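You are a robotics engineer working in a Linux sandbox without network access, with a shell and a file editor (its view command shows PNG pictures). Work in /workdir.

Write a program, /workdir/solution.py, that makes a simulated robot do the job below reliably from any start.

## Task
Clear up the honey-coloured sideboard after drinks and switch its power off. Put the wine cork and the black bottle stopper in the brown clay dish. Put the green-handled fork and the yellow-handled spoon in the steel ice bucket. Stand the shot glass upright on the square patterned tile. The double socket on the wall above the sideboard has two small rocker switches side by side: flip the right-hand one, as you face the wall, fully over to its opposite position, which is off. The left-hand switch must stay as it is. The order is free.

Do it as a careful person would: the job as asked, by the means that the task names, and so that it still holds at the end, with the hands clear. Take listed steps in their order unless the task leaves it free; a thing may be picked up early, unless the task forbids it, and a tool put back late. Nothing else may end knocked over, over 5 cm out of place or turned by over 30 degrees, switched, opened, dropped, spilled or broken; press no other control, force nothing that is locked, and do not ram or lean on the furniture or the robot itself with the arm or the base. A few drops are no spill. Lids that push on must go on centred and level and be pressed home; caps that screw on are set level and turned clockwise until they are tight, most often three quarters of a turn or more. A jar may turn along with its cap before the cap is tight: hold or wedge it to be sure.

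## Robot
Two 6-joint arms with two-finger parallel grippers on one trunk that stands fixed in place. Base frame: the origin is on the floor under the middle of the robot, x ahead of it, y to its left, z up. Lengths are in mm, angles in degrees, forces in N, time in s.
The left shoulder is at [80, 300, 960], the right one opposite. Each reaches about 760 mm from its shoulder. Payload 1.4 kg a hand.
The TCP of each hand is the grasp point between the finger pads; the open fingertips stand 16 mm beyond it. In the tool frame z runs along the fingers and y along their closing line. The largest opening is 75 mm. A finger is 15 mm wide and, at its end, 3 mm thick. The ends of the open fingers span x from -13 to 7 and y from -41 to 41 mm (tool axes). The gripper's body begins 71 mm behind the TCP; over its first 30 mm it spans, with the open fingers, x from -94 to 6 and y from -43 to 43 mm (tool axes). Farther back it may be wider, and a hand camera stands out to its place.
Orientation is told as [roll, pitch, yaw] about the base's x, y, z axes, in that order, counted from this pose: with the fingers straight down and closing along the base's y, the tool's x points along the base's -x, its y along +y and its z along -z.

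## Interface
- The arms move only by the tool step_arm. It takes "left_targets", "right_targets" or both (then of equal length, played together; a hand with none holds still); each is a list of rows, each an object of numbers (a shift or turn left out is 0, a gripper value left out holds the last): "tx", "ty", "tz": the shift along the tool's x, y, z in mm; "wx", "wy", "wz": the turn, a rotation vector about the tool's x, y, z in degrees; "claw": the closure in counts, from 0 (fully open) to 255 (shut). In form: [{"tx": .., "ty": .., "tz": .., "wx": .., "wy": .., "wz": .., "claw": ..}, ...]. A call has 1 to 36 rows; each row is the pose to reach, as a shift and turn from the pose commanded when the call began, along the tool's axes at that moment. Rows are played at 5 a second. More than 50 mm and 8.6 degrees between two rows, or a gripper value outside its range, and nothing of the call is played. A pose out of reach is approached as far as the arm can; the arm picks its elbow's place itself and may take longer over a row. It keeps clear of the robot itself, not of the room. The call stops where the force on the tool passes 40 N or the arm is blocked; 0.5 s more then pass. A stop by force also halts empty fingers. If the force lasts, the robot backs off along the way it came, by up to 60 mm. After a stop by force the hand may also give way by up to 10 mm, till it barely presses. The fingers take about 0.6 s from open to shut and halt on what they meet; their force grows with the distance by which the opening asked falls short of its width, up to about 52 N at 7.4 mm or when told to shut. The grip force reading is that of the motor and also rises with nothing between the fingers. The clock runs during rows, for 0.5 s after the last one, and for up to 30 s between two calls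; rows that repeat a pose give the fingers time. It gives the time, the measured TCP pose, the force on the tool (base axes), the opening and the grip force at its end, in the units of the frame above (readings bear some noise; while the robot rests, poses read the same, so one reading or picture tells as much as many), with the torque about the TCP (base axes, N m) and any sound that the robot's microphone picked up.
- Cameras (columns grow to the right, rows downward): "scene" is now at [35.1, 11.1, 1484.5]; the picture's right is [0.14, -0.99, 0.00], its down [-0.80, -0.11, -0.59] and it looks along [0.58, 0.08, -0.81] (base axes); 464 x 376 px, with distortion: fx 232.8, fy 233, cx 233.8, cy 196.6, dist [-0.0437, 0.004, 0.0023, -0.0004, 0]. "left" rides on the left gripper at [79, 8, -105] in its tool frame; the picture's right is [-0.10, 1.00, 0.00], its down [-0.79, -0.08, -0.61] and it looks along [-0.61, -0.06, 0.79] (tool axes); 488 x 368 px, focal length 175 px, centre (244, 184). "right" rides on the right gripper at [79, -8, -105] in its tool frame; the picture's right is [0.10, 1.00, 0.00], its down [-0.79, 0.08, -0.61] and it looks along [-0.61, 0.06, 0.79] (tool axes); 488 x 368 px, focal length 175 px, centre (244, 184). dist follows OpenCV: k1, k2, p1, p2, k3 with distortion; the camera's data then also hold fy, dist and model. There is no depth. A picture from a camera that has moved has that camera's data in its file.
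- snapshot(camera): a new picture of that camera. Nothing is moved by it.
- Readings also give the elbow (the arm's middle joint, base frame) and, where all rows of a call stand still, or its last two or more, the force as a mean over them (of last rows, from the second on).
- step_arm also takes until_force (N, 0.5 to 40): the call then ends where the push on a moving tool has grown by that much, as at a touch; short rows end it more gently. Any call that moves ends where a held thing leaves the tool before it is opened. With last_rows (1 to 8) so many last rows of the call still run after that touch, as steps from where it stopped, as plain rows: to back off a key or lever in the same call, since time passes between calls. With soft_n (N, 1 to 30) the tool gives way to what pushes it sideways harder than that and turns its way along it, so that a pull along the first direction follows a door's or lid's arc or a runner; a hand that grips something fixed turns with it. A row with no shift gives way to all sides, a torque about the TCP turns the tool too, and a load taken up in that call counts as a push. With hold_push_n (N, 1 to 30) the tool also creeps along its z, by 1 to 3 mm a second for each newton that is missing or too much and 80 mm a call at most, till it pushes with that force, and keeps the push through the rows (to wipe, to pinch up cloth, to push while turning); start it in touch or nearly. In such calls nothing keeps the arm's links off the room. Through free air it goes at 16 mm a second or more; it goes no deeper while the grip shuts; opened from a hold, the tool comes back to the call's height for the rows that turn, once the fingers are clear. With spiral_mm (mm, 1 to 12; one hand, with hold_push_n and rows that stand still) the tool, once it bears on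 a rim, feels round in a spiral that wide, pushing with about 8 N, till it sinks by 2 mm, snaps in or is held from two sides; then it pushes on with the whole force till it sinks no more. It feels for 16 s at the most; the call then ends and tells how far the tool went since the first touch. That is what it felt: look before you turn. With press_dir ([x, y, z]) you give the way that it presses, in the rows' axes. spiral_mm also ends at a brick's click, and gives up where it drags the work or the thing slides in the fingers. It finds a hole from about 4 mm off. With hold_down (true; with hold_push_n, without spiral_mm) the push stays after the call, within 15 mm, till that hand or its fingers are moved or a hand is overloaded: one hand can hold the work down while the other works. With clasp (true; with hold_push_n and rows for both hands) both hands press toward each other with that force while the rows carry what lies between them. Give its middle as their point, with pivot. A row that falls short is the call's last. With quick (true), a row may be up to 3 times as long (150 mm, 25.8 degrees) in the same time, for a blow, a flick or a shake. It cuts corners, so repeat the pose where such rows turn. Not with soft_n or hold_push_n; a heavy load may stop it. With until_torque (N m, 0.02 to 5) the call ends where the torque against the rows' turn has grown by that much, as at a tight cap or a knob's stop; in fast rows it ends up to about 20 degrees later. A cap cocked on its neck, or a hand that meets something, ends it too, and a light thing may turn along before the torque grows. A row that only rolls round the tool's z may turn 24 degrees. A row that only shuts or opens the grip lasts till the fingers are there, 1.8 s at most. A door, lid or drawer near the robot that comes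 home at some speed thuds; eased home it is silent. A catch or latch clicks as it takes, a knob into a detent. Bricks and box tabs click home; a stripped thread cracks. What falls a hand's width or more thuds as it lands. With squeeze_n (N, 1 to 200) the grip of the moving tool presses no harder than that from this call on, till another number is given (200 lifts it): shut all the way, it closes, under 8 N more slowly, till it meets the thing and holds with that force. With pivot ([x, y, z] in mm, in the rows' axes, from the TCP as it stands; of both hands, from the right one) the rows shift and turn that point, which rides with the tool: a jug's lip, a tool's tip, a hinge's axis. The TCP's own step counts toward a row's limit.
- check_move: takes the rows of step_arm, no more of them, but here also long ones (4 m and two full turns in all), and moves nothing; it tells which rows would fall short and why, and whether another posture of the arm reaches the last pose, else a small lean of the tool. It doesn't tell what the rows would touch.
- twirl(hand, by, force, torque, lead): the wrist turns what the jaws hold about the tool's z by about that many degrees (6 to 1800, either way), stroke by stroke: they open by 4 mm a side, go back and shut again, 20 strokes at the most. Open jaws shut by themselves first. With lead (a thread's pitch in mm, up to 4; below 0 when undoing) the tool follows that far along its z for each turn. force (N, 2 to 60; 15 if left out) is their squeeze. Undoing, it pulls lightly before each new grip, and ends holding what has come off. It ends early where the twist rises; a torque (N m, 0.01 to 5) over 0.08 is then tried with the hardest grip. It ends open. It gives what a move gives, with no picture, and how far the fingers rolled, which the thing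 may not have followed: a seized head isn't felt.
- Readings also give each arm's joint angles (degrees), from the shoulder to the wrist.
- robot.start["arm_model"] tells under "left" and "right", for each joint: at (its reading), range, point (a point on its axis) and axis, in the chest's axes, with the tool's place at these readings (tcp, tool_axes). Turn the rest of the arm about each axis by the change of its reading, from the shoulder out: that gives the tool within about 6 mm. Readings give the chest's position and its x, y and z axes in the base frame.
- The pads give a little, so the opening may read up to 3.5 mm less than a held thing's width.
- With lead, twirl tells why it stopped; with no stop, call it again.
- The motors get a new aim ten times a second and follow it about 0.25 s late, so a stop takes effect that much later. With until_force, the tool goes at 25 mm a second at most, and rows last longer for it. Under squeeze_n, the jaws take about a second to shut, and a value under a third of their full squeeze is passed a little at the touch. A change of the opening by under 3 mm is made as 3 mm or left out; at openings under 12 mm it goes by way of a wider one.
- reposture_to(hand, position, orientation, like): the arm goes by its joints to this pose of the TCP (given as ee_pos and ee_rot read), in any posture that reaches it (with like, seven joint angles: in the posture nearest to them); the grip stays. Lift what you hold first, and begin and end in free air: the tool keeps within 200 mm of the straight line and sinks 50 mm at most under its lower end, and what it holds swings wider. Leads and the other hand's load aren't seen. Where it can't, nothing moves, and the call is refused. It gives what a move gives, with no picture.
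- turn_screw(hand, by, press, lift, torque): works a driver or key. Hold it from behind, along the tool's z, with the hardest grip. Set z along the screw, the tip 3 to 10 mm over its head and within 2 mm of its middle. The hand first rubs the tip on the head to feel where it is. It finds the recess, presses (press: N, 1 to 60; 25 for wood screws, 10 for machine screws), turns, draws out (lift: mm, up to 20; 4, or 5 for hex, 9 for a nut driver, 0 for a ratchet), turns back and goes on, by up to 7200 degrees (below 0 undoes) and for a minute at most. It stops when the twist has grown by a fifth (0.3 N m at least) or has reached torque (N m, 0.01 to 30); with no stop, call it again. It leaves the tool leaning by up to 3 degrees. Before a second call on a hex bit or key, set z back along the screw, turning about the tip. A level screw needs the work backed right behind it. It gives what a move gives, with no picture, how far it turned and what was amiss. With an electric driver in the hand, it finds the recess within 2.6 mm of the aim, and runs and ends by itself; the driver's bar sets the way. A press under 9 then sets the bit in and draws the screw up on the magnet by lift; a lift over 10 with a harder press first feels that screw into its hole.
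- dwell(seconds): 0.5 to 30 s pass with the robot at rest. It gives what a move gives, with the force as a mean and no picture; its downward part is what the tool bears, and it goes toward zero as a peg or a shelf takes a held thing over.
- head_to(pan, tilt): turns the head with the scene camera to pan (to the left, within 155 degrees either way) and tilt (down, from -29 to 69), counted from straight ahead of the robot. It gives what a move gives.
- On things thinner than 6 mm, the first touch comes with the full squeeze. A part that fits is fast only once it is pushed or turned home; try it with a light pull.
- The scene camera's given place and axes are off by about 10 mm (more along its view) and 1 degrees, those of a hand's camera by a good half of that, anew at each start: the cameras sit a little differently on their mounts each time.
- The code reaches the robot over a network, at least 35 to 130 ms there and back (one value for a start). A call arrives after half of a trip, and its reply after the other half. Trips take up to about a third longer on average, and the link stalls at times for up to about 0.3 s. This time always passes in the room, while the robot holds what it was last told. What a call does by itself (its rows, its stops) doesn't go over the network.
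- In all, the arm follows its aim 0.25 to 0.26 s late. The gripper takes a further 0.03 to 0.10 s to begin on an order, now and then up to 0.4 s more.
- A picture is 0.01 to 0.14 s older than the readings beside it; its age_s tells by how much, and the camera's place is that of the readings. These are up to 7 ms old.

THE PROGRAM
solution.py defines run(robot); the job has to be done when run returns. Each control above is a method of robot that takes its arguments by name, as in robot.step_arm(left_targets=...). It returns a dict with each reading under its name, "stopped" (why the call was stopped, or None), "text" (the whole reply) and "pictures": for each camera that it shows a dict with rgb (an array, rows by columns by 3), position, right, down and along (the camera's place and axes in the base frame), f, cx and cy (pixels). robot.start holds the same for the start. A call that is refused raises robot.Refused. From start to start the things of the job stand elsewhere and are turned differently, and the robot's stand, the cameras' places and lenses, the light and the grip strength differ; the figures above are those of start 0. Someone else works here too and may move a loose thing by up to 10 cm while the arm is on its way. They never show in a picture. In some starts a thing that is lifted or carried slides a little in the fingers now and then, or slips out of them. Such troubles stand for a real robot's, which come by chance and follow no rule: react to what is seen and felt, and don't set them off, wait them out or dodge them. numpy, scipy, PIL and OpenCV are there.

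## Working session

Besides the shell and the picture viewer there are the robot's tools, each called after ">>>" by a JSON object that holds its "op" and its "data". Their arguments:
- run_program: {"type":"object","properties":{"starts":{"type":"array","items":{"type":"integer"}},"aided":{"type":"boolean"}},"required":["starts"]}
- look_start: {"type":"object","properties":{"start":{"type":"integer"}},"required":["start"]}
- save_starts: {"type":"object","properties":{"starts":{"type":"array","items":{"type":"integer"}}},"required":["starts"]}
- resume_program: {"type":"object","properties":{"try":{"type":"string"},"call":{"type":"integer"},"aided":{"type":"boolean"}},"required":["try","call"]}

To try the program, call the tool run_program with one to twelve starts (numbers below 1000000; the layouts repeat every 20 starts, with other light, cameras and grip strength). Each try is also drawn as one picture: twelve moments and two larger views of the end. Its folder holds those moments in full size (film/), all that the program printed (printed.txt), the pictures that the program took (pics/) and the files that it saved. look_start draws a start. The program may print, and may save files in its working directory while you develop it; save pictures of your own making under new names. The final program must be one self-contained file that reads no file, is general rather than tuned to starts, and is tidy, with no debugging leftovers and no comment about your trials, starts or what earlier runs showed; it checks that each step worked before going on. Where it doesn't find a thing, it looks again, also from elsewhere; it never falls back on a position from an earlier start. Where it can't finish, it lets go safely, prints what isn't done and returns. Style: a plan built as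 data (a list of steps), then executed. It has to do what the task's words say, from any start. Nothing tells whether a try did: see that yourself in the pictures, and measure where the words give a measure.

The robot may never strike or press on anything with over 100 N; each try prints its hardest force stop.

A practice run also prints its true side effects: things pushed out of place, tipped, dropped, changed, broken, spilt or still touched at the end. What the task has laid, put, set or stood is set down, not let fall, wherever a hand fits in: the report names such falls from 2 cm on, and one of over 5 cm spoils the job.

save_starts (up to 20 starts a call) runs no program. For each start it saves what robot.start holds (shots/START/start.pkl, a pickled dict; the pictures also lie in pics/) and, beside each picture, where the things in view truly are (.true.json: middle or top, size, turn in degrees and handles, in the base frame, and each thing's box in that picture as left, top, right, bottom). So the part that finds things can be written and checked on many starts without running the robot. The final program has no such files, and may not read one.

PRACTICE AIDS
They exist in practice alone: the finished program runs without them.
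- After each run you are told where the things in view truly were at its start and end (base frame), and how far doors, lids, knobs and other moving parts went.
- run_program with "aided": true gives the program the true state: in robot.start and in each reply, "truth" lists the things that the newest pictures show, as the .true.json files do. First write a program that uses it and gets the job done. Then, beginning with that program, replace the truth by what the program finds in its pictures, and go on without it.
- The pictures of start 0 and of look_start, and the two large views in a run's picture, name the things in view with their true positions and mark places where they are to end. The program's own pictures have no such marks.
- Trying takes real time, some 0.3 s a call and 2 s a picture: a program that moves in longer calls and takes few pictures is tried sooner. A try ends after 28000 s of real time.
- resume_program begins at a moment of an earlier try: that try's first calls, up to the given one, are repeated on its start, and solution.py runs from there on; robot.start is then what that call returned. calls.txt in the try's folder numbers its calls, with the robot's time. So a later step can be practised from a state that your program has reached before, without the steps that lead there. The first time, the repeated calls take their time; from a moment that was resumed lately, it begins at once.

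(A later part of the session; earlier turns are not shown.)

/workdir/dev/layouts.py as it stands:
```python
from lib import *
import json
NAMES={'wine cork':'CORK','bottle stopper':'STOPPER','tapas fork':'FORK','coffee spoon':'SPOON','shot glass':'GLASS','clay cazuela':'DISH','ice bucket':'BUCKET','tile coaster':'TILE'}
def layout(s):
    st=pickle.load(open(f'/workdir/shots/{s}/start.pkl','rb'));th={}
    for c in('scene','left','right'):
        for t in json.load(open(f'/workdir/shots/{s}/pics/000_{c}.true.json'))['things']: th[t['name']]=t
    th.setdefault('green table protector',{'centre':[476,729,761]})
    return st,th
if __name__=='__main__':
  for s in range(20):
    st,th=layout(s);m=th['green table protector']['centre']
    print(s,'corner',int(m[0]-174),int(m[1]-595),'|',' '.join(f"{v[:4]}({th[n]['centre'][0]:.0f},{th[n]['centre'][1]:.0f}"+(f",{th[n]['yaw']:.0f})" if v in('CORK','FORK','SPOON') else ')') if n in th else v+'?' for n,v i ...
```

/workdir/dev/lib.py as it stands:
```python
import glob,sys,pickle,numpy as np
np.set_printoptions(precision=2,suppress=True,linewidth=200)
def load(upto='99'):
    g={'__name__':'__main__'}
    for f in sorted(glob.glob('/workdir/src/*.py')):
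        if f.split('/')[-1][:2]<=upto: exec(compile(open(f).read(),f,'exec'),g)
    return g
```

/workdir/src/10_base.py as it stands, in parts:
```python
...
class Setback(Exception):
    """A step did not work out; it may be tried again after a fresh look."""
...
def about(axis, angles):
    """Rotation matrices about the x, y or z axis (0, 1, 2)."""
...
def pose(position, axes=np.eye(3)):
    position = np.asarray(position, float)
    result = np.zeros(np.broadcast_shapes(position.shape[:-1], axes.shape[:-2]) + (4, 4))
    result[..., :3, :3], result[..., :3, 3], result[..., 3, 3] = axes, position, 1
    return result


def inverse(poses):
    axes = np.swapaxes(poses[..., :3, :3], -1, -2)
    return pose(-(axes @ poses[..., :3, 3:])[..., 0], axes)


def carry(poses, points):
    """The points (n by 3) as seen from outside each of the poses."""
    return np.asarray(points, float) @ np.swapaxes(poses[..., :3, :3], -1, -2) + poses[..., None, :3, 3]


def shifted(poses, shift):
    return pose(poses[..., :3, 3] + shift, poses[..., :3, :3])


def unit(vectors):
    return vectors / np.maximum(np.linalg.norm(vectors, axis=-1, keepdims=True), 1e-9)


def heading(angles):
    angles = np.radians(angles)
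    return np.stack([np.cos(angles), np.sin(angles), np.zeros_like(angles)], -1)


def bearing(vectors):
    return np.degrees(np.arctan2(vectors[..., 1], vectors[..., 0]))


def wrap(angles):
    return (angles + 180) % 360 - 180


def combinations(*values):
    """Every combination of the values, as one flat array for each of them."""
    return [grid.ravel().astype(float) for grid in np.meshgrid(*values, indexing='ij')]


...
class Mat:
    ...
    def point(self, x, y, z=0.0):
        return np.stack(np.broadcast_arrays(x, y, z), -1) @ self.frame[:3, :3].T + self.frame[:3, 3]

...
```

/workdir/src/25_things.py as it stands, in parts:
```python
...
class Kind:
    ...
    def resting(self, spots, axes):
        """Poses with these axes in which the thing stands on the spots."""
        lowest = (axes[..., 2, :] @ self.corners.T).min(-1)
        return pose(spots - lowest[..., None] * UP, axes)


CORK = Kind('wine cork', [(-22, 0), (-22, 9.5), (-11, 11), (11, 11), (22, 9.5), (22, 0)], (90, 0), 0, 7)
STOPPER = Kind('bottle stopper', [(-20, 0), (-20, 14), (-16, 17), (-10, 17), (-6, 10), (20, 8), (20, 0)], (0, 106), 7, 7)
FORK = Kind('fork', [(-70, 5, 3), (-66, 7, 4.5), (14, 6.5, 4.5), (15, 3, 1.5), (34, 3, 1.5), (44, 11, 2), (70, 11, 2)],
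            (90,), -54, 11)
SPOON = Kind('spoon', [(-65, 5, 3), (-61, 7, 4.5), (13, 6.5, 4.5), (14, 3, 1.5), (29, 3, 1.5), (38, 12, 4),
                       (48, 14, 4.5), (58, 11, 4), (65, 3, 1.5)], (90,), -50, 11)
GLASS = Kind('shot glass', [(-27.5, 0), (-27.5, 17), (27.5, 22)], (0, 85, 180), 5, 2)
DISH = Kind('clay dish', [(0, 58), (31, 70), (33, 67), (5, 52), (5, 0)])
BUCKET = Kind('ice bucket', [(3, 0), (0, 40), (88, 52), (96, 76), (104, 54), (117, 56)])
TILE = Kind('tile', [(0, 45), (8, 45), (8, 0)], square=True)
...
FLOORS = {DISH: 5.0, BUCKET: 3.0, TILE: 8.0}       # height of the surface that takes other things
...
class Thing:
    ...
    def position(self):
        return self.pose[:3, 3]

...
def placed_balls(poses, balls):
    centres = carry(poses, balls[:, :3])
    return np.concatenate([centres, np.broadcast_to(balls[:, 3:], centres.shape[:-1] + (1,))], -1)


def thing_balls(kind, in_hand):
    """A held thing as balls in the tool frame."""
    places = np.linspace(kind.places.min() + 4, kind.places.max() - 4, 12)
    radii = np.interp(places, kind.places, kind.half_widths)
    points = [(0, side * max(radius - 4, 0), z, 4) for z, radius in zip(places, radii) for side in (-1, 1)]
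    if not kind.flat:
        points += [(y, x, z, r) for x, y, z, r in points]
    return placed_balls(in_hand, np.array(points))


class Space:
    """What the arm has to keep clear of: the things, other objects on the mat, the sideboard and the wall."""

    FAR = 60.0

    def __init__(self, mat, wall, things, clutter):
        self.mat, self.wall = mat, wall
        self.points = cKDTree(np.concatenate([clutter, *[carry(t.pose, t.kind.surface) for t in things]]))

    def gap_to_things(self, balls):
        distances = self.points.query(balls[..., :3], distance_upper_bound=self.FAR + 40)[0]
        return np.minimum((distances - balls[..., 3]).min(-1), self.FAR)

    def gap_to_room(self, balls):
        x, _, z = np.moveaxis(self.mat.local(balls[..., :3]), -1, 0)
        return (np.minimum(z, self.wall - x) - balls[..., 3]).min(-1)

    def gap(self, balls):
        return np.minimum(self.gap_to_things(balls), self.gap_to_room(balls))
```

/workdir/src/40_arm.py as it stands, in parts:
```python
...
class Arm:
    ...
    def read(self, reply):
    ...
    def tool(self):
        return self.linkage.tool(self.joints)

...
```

```bash
cd /workdir && cat > src/50_plan.py <<'E'


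# ---------------------------------------------------------------- planning grasps, placings and routes

HOVER = 70.0                             # how far the hand waits behind a grasp, for a close look
LEAST_GAP = 2.0


@dataclass(frozen=True)
class Grasps:
    """Tool poses that take a thing, with the thing's pose in the tool's frame and what speaks against each."""
    tools: np.ndarray
    in_hand: np.ndarray
    costs: np.ndarray

    def __getitem__(self, which):
        return Grasps(self.tools[which], self.in_hand[which], self.costs[which])


@dataclass(frozen=True)
class Place:
    """Spots for a thing with what speaks against each, the height of their rim, and how it is to lie there."""
    spots: np.ndarray
    costs: np.ndarray
    rim: float
    manner: object


@dataclass(frozen=True)
class Transfer:
    """The tool's poses at the grasp, above the place and at the place."""
    arm: Arm
    grasp: np.ndarray
    in_hand: np.ndarray
    over: np.ndarray
    down: np.ndarray
    cost: float


def tilt_of(vectors):
    return np.degrees(np.arccos(np.clip(vectors[..., 2], -1, 1)))


def within(values, limit, scale):
    return np.where(np.abs(values) <= limit, (values / scale) ** 2, np.inf)


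def shortfall(values, enough, scale):
    return (np.maximum(enough - values, 0) / scale) ** 2


def as_usual(kind, axes):
    """Manner: just as the thing usually rests."""
    roll = tilt_of(-axes[..., 0]) % 180 if kind.flat else 0
    return within(tilt_of(axes[..., 2]) - kind.tilts[0], 5, 3) + within(wrap(2 * roll) / 2, 5, 3)


def any_way(kind, axes):
    """Manner: at best as the thing can rest, but it may also topple a little."""
    return within(np.abs(tilt_of(axes[..., 2])[..., None] - kind.tilts[:1 + (kind is STOPPER)]).min(-1), 50, 10)


def head_down(kind, axes):
    """Manner: on its head end, leaning a little."""
    return within(tilt_of(-axes[..., 2]) - 20, 15, 8)


def tool_axes(headings, tilts, slants):
    """Fingers that close across the heading, tilted toward it and slanted sideways."""
    return about(2, headings) @ about(0, slants) @ about(1, -tilts) @ FINGERS_DOWN


def backed(tools, distance):
    return tools @ pose([0, 0, -distance])


def open_width(kind):
    return min(kind.grip_width + (20 if kind.flat else 32), FULL_OPEN)


def release_width(kind):
    return kind.grip_width + 14


def lift_for_fingertips(tools, opening, floor):
    """How far the tools have to rise for the fingertips to stay above the floor."""
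    corners = [(x, y * (opening / 2 + 3), 16) for x in (-4, 6) for y in (-1, 1)]
    return np.maximum(floor - carry(tools, corners)[..., 2].min(-1), 0)


def reach_cost(arm, stations):
    """Joint values for series of tool poses (n, stations), and what speaks against each series."""
    joints = arm.linkage.joints(stations)
    slack = np.minimum(arm.linkage.slack(joints), np.nan_to_num(joints[..., 2]) - 10).min(-1)
    twist = (np.nan_to_num(joints[..., 4:]) ** 2 / [60 ** 2, 130 ** 2]).sum(-1).max(-1)
    return joints, np.where(slack > 3, shortfall(slack, 25, 10) + twist, np.inf)


def hand_gap(arm, joints, opening, space):
    """The least gap round the arm at any of the stations; only the fingers may come down to the sideboard."""
    balls = arm.balls(joints, opening)
    return np.minimum(space.gap_to_things(balls), space.gap_to_room(balls[..., balls[0, 0, :, 3] > 6, :]) + 6).min(-1)


def gap_cost(gaps):
    return np.where(gaps >= LEAST_GAP, shortfall(gaps, 12, 4), np.inf)


def plan_grasps(arm, thing, space):
    """The best grasp for each way in which the thing's axis can lie in the hand."""
    kind, tilts = thing.kind, np.arange(-37.5, 56, 7.5)
    if thing.standing:
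        headings, tilts, slants = combinations(np.arange(0, 360, 15), tilts, [0])
    else:
        headings, tilts, slants = combinations(bearing(thing.axis) + np.array([0, 180]), tilts,
                                               [0] if kind.flat else [-24, -12, 0, 12, 24])
    axes = tool_axes(headings, tilts, slants)
    tools = pose(thing.position + kind.grip_place * thing.axis - kind.grip_depth * axes[:, :, 2], axes)
    floor = carry(thing.pose, kind.corners)[:, 2].min() + (0 if kind.flat else 2)
    tools = shifted(tools, lift_for_fingertips(tools, open_width(kind), floor)[:, None] * UP)
    stations = np.stack([tools, *[backed(tools, d) for d in (15, 35, HOVER)], shifted(tools, 35 * UP)], 1)
    joints, costs = reach_cost(arm, stations)
    costs += ((tilts - 5) / 30) ** 2 + (slants / 12) ** 2 + np.abs(np.nan_to_num(joints[:, 3] - arm.joints)).max(1) / 200
    fit = np.isfinite(costs)
    if fit.any():
        costs[fit] += gap_cost(hand_gap(arm, joints[fit], open_width(kind), space))
    grasps = Grasps(tools, inverse(tools) @ thing.pose, costs)[np.argsort(costs)[:np.isfinite(costs).sum()]]
    return grasps[np.unique(np.rint(grasps.in_hand[:, :3, 2] * 20) + 0, axis=0, return_index=True)[1]]


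def plan_transfer(arm, kind, grasps, place, space):
    """The cheapest way to bring the thing to the place with one of the grasps, or None."""
    headings, tilts, slants = combinations(np.arange(0, 360, 15), np.arange(-37.5, 78, 7.5), np.arange(-45, 46, 15))
    held = tool_axes(headings, tilts, slants) @ grasps.in_hand[:, None, :3, :3]
    costs = grasps.costs[:, None] + place.manner(kind, held) + (slants / 20) ** 2
    grasp, attitude = np.repeat(np.nonzero(np.isfinite(costs)), len(place.spots), axis=1)
    spot = np.arange(len(grasp)) % len(place.spots)
    downs = kind.resting(place.spots[spot], held[grasp, attitude]) @ inverse(grasps.in_hand)[grasp]
    drops = lift_for_fingertips(downs, release_width(kind), place.spots[spot, 2])
    downs = shifted(downs, drops[:, None] * UP)
    costs = costs[grasp, attitude] + place.costs[spot] + within(drops, 12, 4) + reach_cost(arm, downs[:, None])[1]
    order, best = np.argsort(costs)[:np.isfinite(costs).sum()], None
    for some in np.array_split(order, len(order) // 250 + 1):
        if not len(some) or (best and costs[some[0]] > best.cost - 1.5):
            break
        rise = (place.rim + 22 - place.spots[spot[some], 2:]) * UP
        stations = np.stack([*[shifted(downs[some], part * rise) for part in (0, 0.25, 0.6, 1)],
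                             backed(downs[some], 20), backed(downs[some], 55)], 1)
        joints, reach = reach_cost(arm, stations)
        fit = np.isfinite(reach)
        if not fit.any():
            continue
        some, stations = some[fit], stations[fit]
        load = placed_balls(stations[:, :4] @ grasps.in_hand[grasp[some], None], thing_balls(kind))
        load[..., 2] = np.maximum(load[..., 2], place.spots[spot[some], 2, None, None] + 14)
        gaps = np.minimum(hand_gap(arm, joints[fit], release_width(kind), space), space.gap_to_things(load).min(-1))
        totals = costs[some] + reach[fit] / 2 + gap_cost(gaps)
        i = totals.argmin()
        if totals[i] < (best.cost if best else np.inf):
            chosen = grasps[grasp[some[i]]]
            best = Transfer(arm, chosen.tools, chosen.in_hand, stations[i, 3], stations[i, 0], totals[i])
    return best


def plan_route(arm, goal, space, opening, load=None):
    """Waypoints to the goal's joint values: the arm folds up on the way only as far as it has to."""
    if np.isnan(goal).any():
        raise Setback(f'the {arm.side} arm cannot reach')
    folding = np.array([0, 1, 1, 1, 0, 0])
    first, second = (part[:, None] for part in combinations(*[[0, 0.08, 0.18, 0.35, 0.6, 1]] * 2))
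    corners = np.broadcast_arrays(arm.joints, arm.joints + first * folding * (TUCKED - arm.joints),
                                  goal + second * folding * (TUCKED - goal), goal)
    paths = np.concatenate([np.linspace(a, b, count, axis=1)
                            for a, b, count in zip(corners, corners[1:], (7, 24, 7))], 1)
    balls = arm.balls(paths, opening, load)
    gaps = np.minimum(space.gap_to_things(balls), space.gap_to_room(balls))
    tips = arm.linkage.tool(paths)[..., :3, 3]
    lengths = np.linalg.norm(np.diff(balls[..., :3], axis=1), axis=-1).max(-1)
    strain = 1 + shortfall(gaps, 35 if load is None else 22, 6) + (load is not None) * (tips[..., 2] - TOP) / 100
    costs = np.where(gaps.min(1) >= np.minimum(gaps[:, [0, -1]].min(1) - 2, 6), (lengths * strain[:, 1:]).sum(1), np.inf)
    if not np.isfinite(costs.min()):
        raise Setback(f'the {arm.side} arm finds no free way')
    return np.array([corner[costs.argmin()] for corner in corners[1:]])


def place_in(holder):
    """The place that the dish, the bucket or the tile offers."""
    floor = holder.position + FLOORS[holder.kind] * UP
    rim = holder.position[2] + holder.kind.places.max()
    angles = np.arange(0, 360, 45.0)
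    if holder.kind is TILE:
        return Place(floor + np.r_[[np.zeros(3)], 10 * heading(angles)], np.r_[0, np.full(8, 3)], rim + 10, as_usual)
    if holder.kind is BUCKET:
        return Place(floor + np.r_[[np.zeros(3)], 12 * heading(angles)], np.r_[0, np.full(8, 0.5)], rim, head_down)
    return Place(floor + np.r_[[np.zeros(3)], 25 * heading(angles)], np.r_[8, 1.5 * heading(angles)[:, 0] ** 2], rim, any_way)
E
python3 - <<'E'
p='/workdir/src/25_things.py';s=open(p).read()
a=s.index('def thing_balls');b=s.index('class Space')
s=s[:a]+'''def thing_balls(kind):
    """A thing as balls in its own frame."""
    places = np.linspace(kind.places.min() + 4, kind.places.max() - 4, 16 if kind.flat else 5)
    radii = np.maximum(np.interp(places, kind.places, kind.half_widths) - 4, 0)
    ways = heading(np.arange(90, 450, 180 if kind.flat else 45))
    return np.array([(x * radius, y * radius, z, 4) for z, radius in zip(places, radii) for x, y, _ in ways])


'''+s[b:]
s=s.replace('''
    def gap(self, balls):
        return np.minimum(self.gap_to_things(balls), self.gap_to_room(balls))
''','')
open(p,'w').write(s)
E
cat > dev/plantest.py <<'E'
from layouts import *
import time
G=load('50');globals().update({k:v for k,v in G.items() if not k.startswith('__')})
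def things_of(th):
    out={}
    for n,v in NAMES.items():
        k=G[v];t=th[n];out[k]=Thing(k,k.resting(np.r_[t['centre'][:2],TOP],about(2,t['yaw'])@about(1,k.tilts[0])))
    return out
def desc(T):
    z=T[:3,2];return f"tilt{tilt_of(-z):3.0f} sl{np.degrees(np.arcsin(T[2,1])):3.0f}"
if __name__=='__main__':
  e=float(sys.argv[1])
  for s in map(int,sys.argv[2:]) if sys.argv[2:] else range(20):
    st,th=layout(s);m=th['green table protector']['centre'];mat=Mat([m[0]-174,m[1]-595],0)
    class R: start=st
    arms=[Arm(R,x) for x in('left','right')]
    for a in arms: a.linkage.errors[3]=e;a.linkage.errors[6]=4.2*e;a.joints=a.parked.copy()
    T=things_of(th);line=f'{s:2d}';t0=time.time()
    for k,h in((FORK,BUCKET),(SPOON,BUCKET),(CORK,DISH),(STOPPER,DISH),(GLASS,TILE)):
        sp=Space(mat,436,T.values(),np.zeros((0,3)));sp2=Space(mat,436,[t for t in T.values() if t.kind is not k],np.zeros((0,3)))
        c=[plan_transfer(a,k,plan_grasps(a,T[k],sp),place_in(T[h]),sp2) for a in arms];c=[x for x in c if x]
        if not c: line+=f' | {k.name[-5:]} NONE'.ljust(34);continue
        b=min(c,key=lambda x:x.cost);line+=f' | {b.arm.side[0]}{len(c)} {b.cost:4.1f} {desc(b.grasp)}>{desc(b.down)}'
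        if h is BUCKET: del T[k]
        else: T[k]=Thing(k,b.down@b.in_hand)
    print(line,f'{time.time()-t0:.0f}s',flush=True)
E
cd dev && python3 plantest.py 0
```

```text
 0 | l1  1.9 tilt  8 sl  0>tilt 75 sl -0 | l1  3.4 tilt  0 sl  0>tilt 68 sl  0 | r2  5.4 tilt 23 sl  0>tilt 37 sl  0 | r2  2.1 tilt 38 sl  0>tilt 38 sl -0 | l1  1.3 tilt 30 sl  0>tilt 30 sl -0 9s
 1 | l1  8.5 tilt  8 sl  0>tilt 75 sl -0 | l1  2.7 tilt  0 sl  0>tilt 68 sl  0 | r2  5.4 tilt 23 sl  0>tilt 37 sl  0 | r2  2.6 tilt 38 sl  0>tilt 45 sl  0 | l1  1.0 tilt 23 sl  0>tilt 23 sl  0 7s
 2 | r1  1.1 tilt  0 sl  0>tilt 68 sl -0 | spoon NONE                      | r1  5.2 tilt 23 sl  0>tilt 37 sl  0 | r1  1.4 tilt 30 sl  0>tilt 30 sl  0 | l2  0.8 tilt 15 sl  0>tilt 15 sl -0 10s
 3 | fork NONE                       | l1  8.9 tilt  8 sl  0>tilt 68 sl -0 | r2  5.1 tilt 46 sl 12>tilt 45 sl  0 | r2  1.7 tilt 30 sl  0>tilt 30 sl -0 | l1  1.3 tilt 23 sl  0>tilt 23 sl  0 12s
 4 | r2  7.1 tilt 15 sl  0>tilt 75 sl  0 | l1  1.3 tilt  8 sl  0>tilt 60 sl  0 | r2  4.6 tilt 39 sl-12>tilt 37 sl -0 | r2  2.3 tilt 38 sl  0>tilt 38 sl  0 | l1  1.7 tilt 30 sl  0>tilt 30 sl -0 12s
 5 | r2  7.2 tilt 15 sl  0>tilt 60 sl -0 | spoon NONE                      | r2  5.9 tilt 23 sl  0>tilt 38 sl  0 | r2  2.0 tilt 38 sl  0>tilt 38 sl -0 | l1  1.3 tilt 30 sl  0>tilt 30 sl  0 12s
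 6 | fork NONE                       | spoon NONE                      | r1  5.4 tilt 15 sl  0>tilt 30 sl -0 | r1  1.4 tilt 30 sl  0>tilt 30 sl -0 | l2  1.5 tilt 30 sl  0>tilt 30 sl -0 11s
 7 | l1  0.8 tilt  0 sl  0>tilt 68 sl -0 | l1  1.7 tilt  8 sl  0>tilt 60 sl -0 | l1  5.2 tilt 30 sl  0>tilt 15 sl -0 | l1  0.8 tilt 15 sl  0>tilt 15 sl -0 | l1  2.4 tilt 38 sl  0>tilt 38 sl -0 25s
 8 | l1  9.7 tilt 15 sl  0>tilt 75 sl -0 | l1  4.7 tilt  0 sl  0>tilt 68 sl  0 | r2  7.5 tilt 30 sl  0>tilt 45 sl  0 | r2  7.9 tilt 45 sl  0>tilt 54 sl-15 | l1  1.5 tilt 30 sl  0>tilt 30 sl  0 7s
 9 | fork NONE                       | spoon NONE                      | r1  5.3 tilt 23 sl  0>tilt 37 sl  0 | r1  1.5 tilt 30 sl  0>tilt 30 sl -0 | l1  1.0 tilt 23 sl  0>tilt 23 sl  0 13s
10 | l1  7.7 tilt 15 sl  0>tilt 75 sl -0 | l1  6.9 tilt  8 sl  0>tilt 68 sl -0 | r2  6.9 tilt 30 sl  0>tilt 45 sl  0 | r2  7.2 tilt 45 sl  0>tilt 54 sl-15 | l1  1.4 tilt 30 sl  0>tilt 30 sl  0 20s
11 | l1  3.7 tilt  8 sl  0>tilt 75 sl  0 | spoon NONE                      | r2  7.4 tilt 25 sl 12>tilt 30 sl -0 | r1  1.5 tilt 30 sl  0>tilt 30 sl -0 | l1  0.6 tilt  8 sl  0>tilt  8 sl  0 23s
12 | r2  1.1 tilt  0 sl  0>tilt 68 sl  0 | r1  5.5 tilt 15 sl  0>tilt 53 sl -0 | r2  5.0 tilt 46 sl-12>tilt 45 sl -0 | r2  1.1 tilt 23 sl  0>tilt 23 sl -0 | l2  0.8 tilt 15 sl  0>tilt 15 sl -0 25s
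13 | r2  1.3 tilt  0 sl  0>tilt 68 sl  0 | l1  3.8 tilt  8 sl  0>tilt 60 sl -0 | l2  5.1 tilt 39 sl-12>tilt 45 sl -0 | r2  2.3 tilt 30 sl  0>tilt 30 sl -0 | l1  0.7 tilt 15 sl  0>tilt 15 sl -0 17s
14 | fork NONE                       | spoon NONE                      | r1  5.3 tilt 15 sl  0>tilt 30 sl  0 | r1  1.9 tilt 38 sl  0>tilt 38 sl  0 | l1  1.0 tilt 23 sl  0>tilt 23 sl  0 15s
15 | r1  1.3 tilt  0 sl  0>tilt 68 sl  0 | r1  2.0 tilt 15 sl  0>tilt 52 sl  0 | r1  5.2 tilt 23 sl  0>tilt 37 sl  0 | r1  1.1 tilt 23 sl  0>tilt 23 sl  0 | l2  1.5 tilt 30 sl  0>tilt 30 sl  0 21s
16 | r1  2.8 tilt  8 sl  0>tilt 60 sl -0 | r1  5.6 tilt 23 sl  0>tilt 53 sl -0 | r1  5.7 tilt 15 sl  0>tilt 30 sl -0 | r1  1.4 tilt 30 sl  0>tilt 30 sl  0 | l2  0.7 tilt  8 sl  0>tilt  8 sl -0 10s
17 | l1  3.9 tilt  8 sl  0>tilt 75 sl -0 | spoon NONE                      | r2  3.6 tilt 25 sl-12>tilt 30 sl  0 | r2  1.5 tilt 30 sl  0>tilt 30 sl  0 | l1  0.7 tilt 15 sl  0>tilt 15 sl -0 7s
18 | r2  1.8 tilt  8 sl  0>tilt 75 sl -0 | l1  8.3 tilt  8 sl  0>tilt 68 sl  0 | r2  5.3 tilt 15 sl  0>tilt 30 sl  0 | r2  1.3 tilt 23 sl  0>tilt 23 sl  0 | l1  0.6 tilt  8 sl  0>tilt  8 sl -0 21s
19 | r1  6.2 tilt  8 sl  0>tilt 68 sl -0 | l1 10.6 tilt  8 sl  0>tilt 68 sl -0 | r1  5.3 tilt 23 sl  0>tilt 38 sl  0 | r2  2.4 tilt 38 sl  0>tilt 38 sl  0 | l1  0.9 tilt 23 sl  0>tilt 23 sl  0 26s
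```

```bash
cd /workdir && python3 - <<'E'
p='src/25_things.py';s=open(p).read()
s=s.replace("[(0, 58), (31, 70), (33, 67), (5, 52), (5, 0)]","[(0, 58), (31, 70), (33, 67), (5, 52)]").replace("[(3, 0), (0, 40), (88, 52)","[(0, 40), (88, 52)")
open(p,'w').write(s)
p='src/50_plan.py';s=open(p).read()
s=s.replace("[0] if kind.flat else [-24, -12, 0, 12, 24])","[-8, 0, 8] if kind.flat else [-24, -12, 0, 12, 24])")
s=s.replace("(slants / 12) ** 2 + np.abs","(slants / (5 if kind.flat else 12)) ** 2\n    costs += np.abs")
s=s.replace("np.arange(-37.5, 78, 7.5)","np.arange(-37.5, 85, 7.5)")
a=s.index('def place_in')
s=s[:a]+'''def place_in(holder):
    """The place that the dish, the bucket or the tile offers."""
    floor = holder.position + FLOORS[holder.kind] * UP
    rim = holder.position[2] + holder.kind.places.max()
    ring = heading(np.arange(0, 360, 45.0))
    if holder.kind is TILE:
        return Place(np.r_[[floor], floor + 10 * ring], np.r_[0, np.full(8, 3)], rim + 10, as_usual)
    if holder.kind is BUCKET:
        spots, costs = np.r_[[floor], floor + 12 * ring[::2]], np.r_[0, np.full(4, 0.5)]
        return Place(np.r_[spots, spots + 7 * UP], np.r_[costs, costs + 2], rim, head_down)
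    return Place(np.r_[[floor], floor + 25 * ring], np.r_[8, 1.5 * ring[:, 0] ** 2], rim, any_way)


def place_on_mat(mat, space, wanted, pointing=None):
    """Free spots on the mat near the wanted one; cutlery is to point roughly the given way."""
    spots = mat.point(*combinations(np.arange(70, 240, 30), np.arange(70, MAT_LENGTH, 30)))
    costs = (np.linalg.norm(spots - wanted, axis=1) / 90) ** 2 + shortfall(space.points.query(spots)[0], 80, 20)
    best = np.argsort(costs)[:20]

    def manner(kind, axes):
        if pointing is None or not kind.flat:
            return as_usual(kind, axes)
        return as_usual(kind, axes) + within(wrap(bearing(axes[..., 2]) - pointing), 95, 35)

    return Place(spots[best], costs[best], TOP + 15, manner)
'''
open(p,'w').write(s)
p='dev/plantest.py';s=open(p).read()
s=s.replace('''        if not c: line+=f' | {k.name[-5:]} NONE'.ljust(34);continue
''','''        if not c or min(x.cost for x in c)>9:
            srv=min(arms,key=lambda a:np.linalg.norm(a.linkage.shoulder-T[h].position));w=(srv.linkage.shoulder-T[h].position)*[1,1,0]
            pl=place_on_mat(mat,sp2,T[h].position+200*unit(w),bearing(w))
            r=[x for x in [plan_transfer(a,k,plan_grasps(a,T[k],sp),pl,sp2) for a in arms] if x]
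            if r:
                b=min(r,key=lambda x:x.cost);T[k]=Thing(k,b.down@b.in_hand);line+=f' | RELAY({min([x.cost for x in c]+[99]):.0f}) {b.arm.side[0]} {b.cost:.1f} {T[k].position[:2].round()} {bearing(T[k].axis):.0f}'
                sp=Space(mat,436,T.values(),np.zeros((0,3)))
                c=[x for x in [plan_transfer(a,k,plan_grasps(a,T[k],sp),place_in(T[h]),sp2) for a in arms] if x]
        if not c: line+=f' | {k.name[-5:]} NONE';continue
''').replace('''f"tilt{tilt_of(-z):3.0f} sl{np.degrees(np.arcsin(T[2,1])):3.0f}"''','''f"{tilt_of(-z):.0f}/{abs(np.degrees(np.arcsin(T[2,1]))):.0f}"''')
open(p,'w').write(s)
E
cd dev && (OMP_NUM_THREADS=1 python3 plantest.py 0 0 1 2 3 4 5 6 7 8 9 > /tmp/a.txt & OMP_NUM_THREADS=1 python3 plantest.py 0 10 11 12 13 14 15 16 17 18 19 > /tmp/b.txt; wait; cat /tmp/a.txt /tmp/b.txt)
```

```text
 0 | l1  1.9 8/0>75/0 | l1  3.4 0/0>68/0 | r2  2.4 30/0>30/0 | r2  2.7 38/0>45/0 | l1  1.3 30/0>30/0 6s
 1 | l1  5.2 11/8>75/0 | l1  2.7 0/0>68/0 | r2  2.6 23/0>33/15 | r2  2.5 38/0>38/0 | l1  1.0 23/0>23/0 6s
 2 | r1  1.1 0/0>68/0 | RELAY(99) l 3.7 [422. -54.] -120 | r2  6.6 8/0>75/0 | r1  2.1 23/0>30/0 | r1  1.1 30/0>30/0 | l2  0.8 15/0>15/0 6s
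 3 | RELAY(99) r 6.6 [422. -18.] 120 | r2  2.3 8/0>75/0 | l1  8.2 8/0>75/0 | r2  2.5 30/0>38/0 | r2  1.4 30/0>30/0 | l1  1.3 23/0>23/0 10s
 4 | r2  5.7 11/8>75/0 | l1  1.3 8/0>60/0 | r2  1.8 23/0>23/0 | r2  2.2 30/0>38/0 | l1  1.7 30/0>30/0 7s
 5 | l2  4.6 11/8>75/0 | l1  5.9 11/8>60/0 | r2  2.9 23/0>33/15 | r2  1.7 38/0>38/0 | l1  1.3 30/0>30/0 7s
 6 | RELAY(99) r 7.3 [ 482. -156.] -75 | r1  1.2 0/0>68/0 | RELAY(99) r 2.1 [ 452. -126.] -150 | r1 13.1 17/8>75/0 | r1  1.9 23/0>23/0 | r1  1.3 30/0>30/0 | l2  1.5 30/0>30/0 6s
 7 | l1  0.8 0/0>68/0 | l1  1.7 8/0>60/0 | l1  1.4 15/0>15/0 | l1  0.6 15/0>15/0 | l1  2.4 38/0>38/0 10s
 8 | l1  5.2 11/8>75/0 | l1  4.0 11/8>60/0 | r2  6.0 38/0>47/15 | r2  3.7 45/0>52/0 | l1  1.5 30/0>30/0 5s
 9 | RELAY(11) l 3.9 [422. 220.] -180 | l1  0.8 0/0>68/0 | l1  6.1 8/8>68/0 | r1  2.2 30/0>38/0 | r1  1.3 30/0>30/0 | l1  1.0 23/0>23/0 12s
10 | l1  6.9 15/0>82/0 | l1  4.7 8/8>68/0 | r2  4.5 38/0>47/15 | r2  3.6 45/0>52/0 | l1  1.4 30/0>30/0 17s
11 | l1  3.7 8/0>75/0 | l1  6.2 8/8>68/0 | r2  6.4 32/12>30/0 | r2  1.2 30/0>30/0 | l1  0.6 8/0>8/0 10s
12 | r2  1.1 0/0>68/0 | r2  5.5 15/0>53/0 | r2  1.6 23/0>23/0 | r2  0.8 23/0>23/0 | l2  0.8 15/0>15/0 7s
13 | r2  1.3 0/0>68/0 | l1  3.8 8/0>60/0 | r2  1.5 23/0>23/0 | r2  1.3 30/0>30/0 | l1  0.7 15/0>15/0 7s
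14 | RELAY(11) l 3.9 [422. 220.] -180 | l1  0.8 0/0>68/0 | l1  6.1 8/8>68/0 | r1  2.2 30/0>38/0 | r1  1.3 30/0>30/0 | l1  1.0 23/0>23/0 12s
15 | r1  1.3 0/0>68/0 | r1  1.9 15/0>52/0 | r1  1.4 23/0>23/0 | r1  1.2 23/0>23/0 | l2  1.5 30/0>30/0 6s
16 | r1  2.8 8/0>60/0 | r2  5.6 23/0>53/0 | r1  2.7 15/0>27/15 | r1  1.7 30/0>30/0 | l2  0.7 8/0>8/0 6s
17 | l1  3.9 8/0>75/0 | RELAY(17) l 17.9 [402.  85.] -120 | l1  2.3 0/0>68/0 | r2  2.7 32/12>30/0 | r2  1.2 30/0>30/0 | l1  0.7 15/0>15/0 8s
18 | r2  1.8 8/0>75/0 | l1  6.2 8/8>68/0 | r2  1.5 23/0>23/0 | r2  1.1 23/0>23/0 | l1  0.6 8/0>8/0 8s
19 | r1  6.1 8/0>68/0 | l1  8.8 11/8>75/0 | r1  2.5 23/0>33/15 | r2  2.5 30/0>38/0 | l1  0.9 23/0>23/0 18s
```

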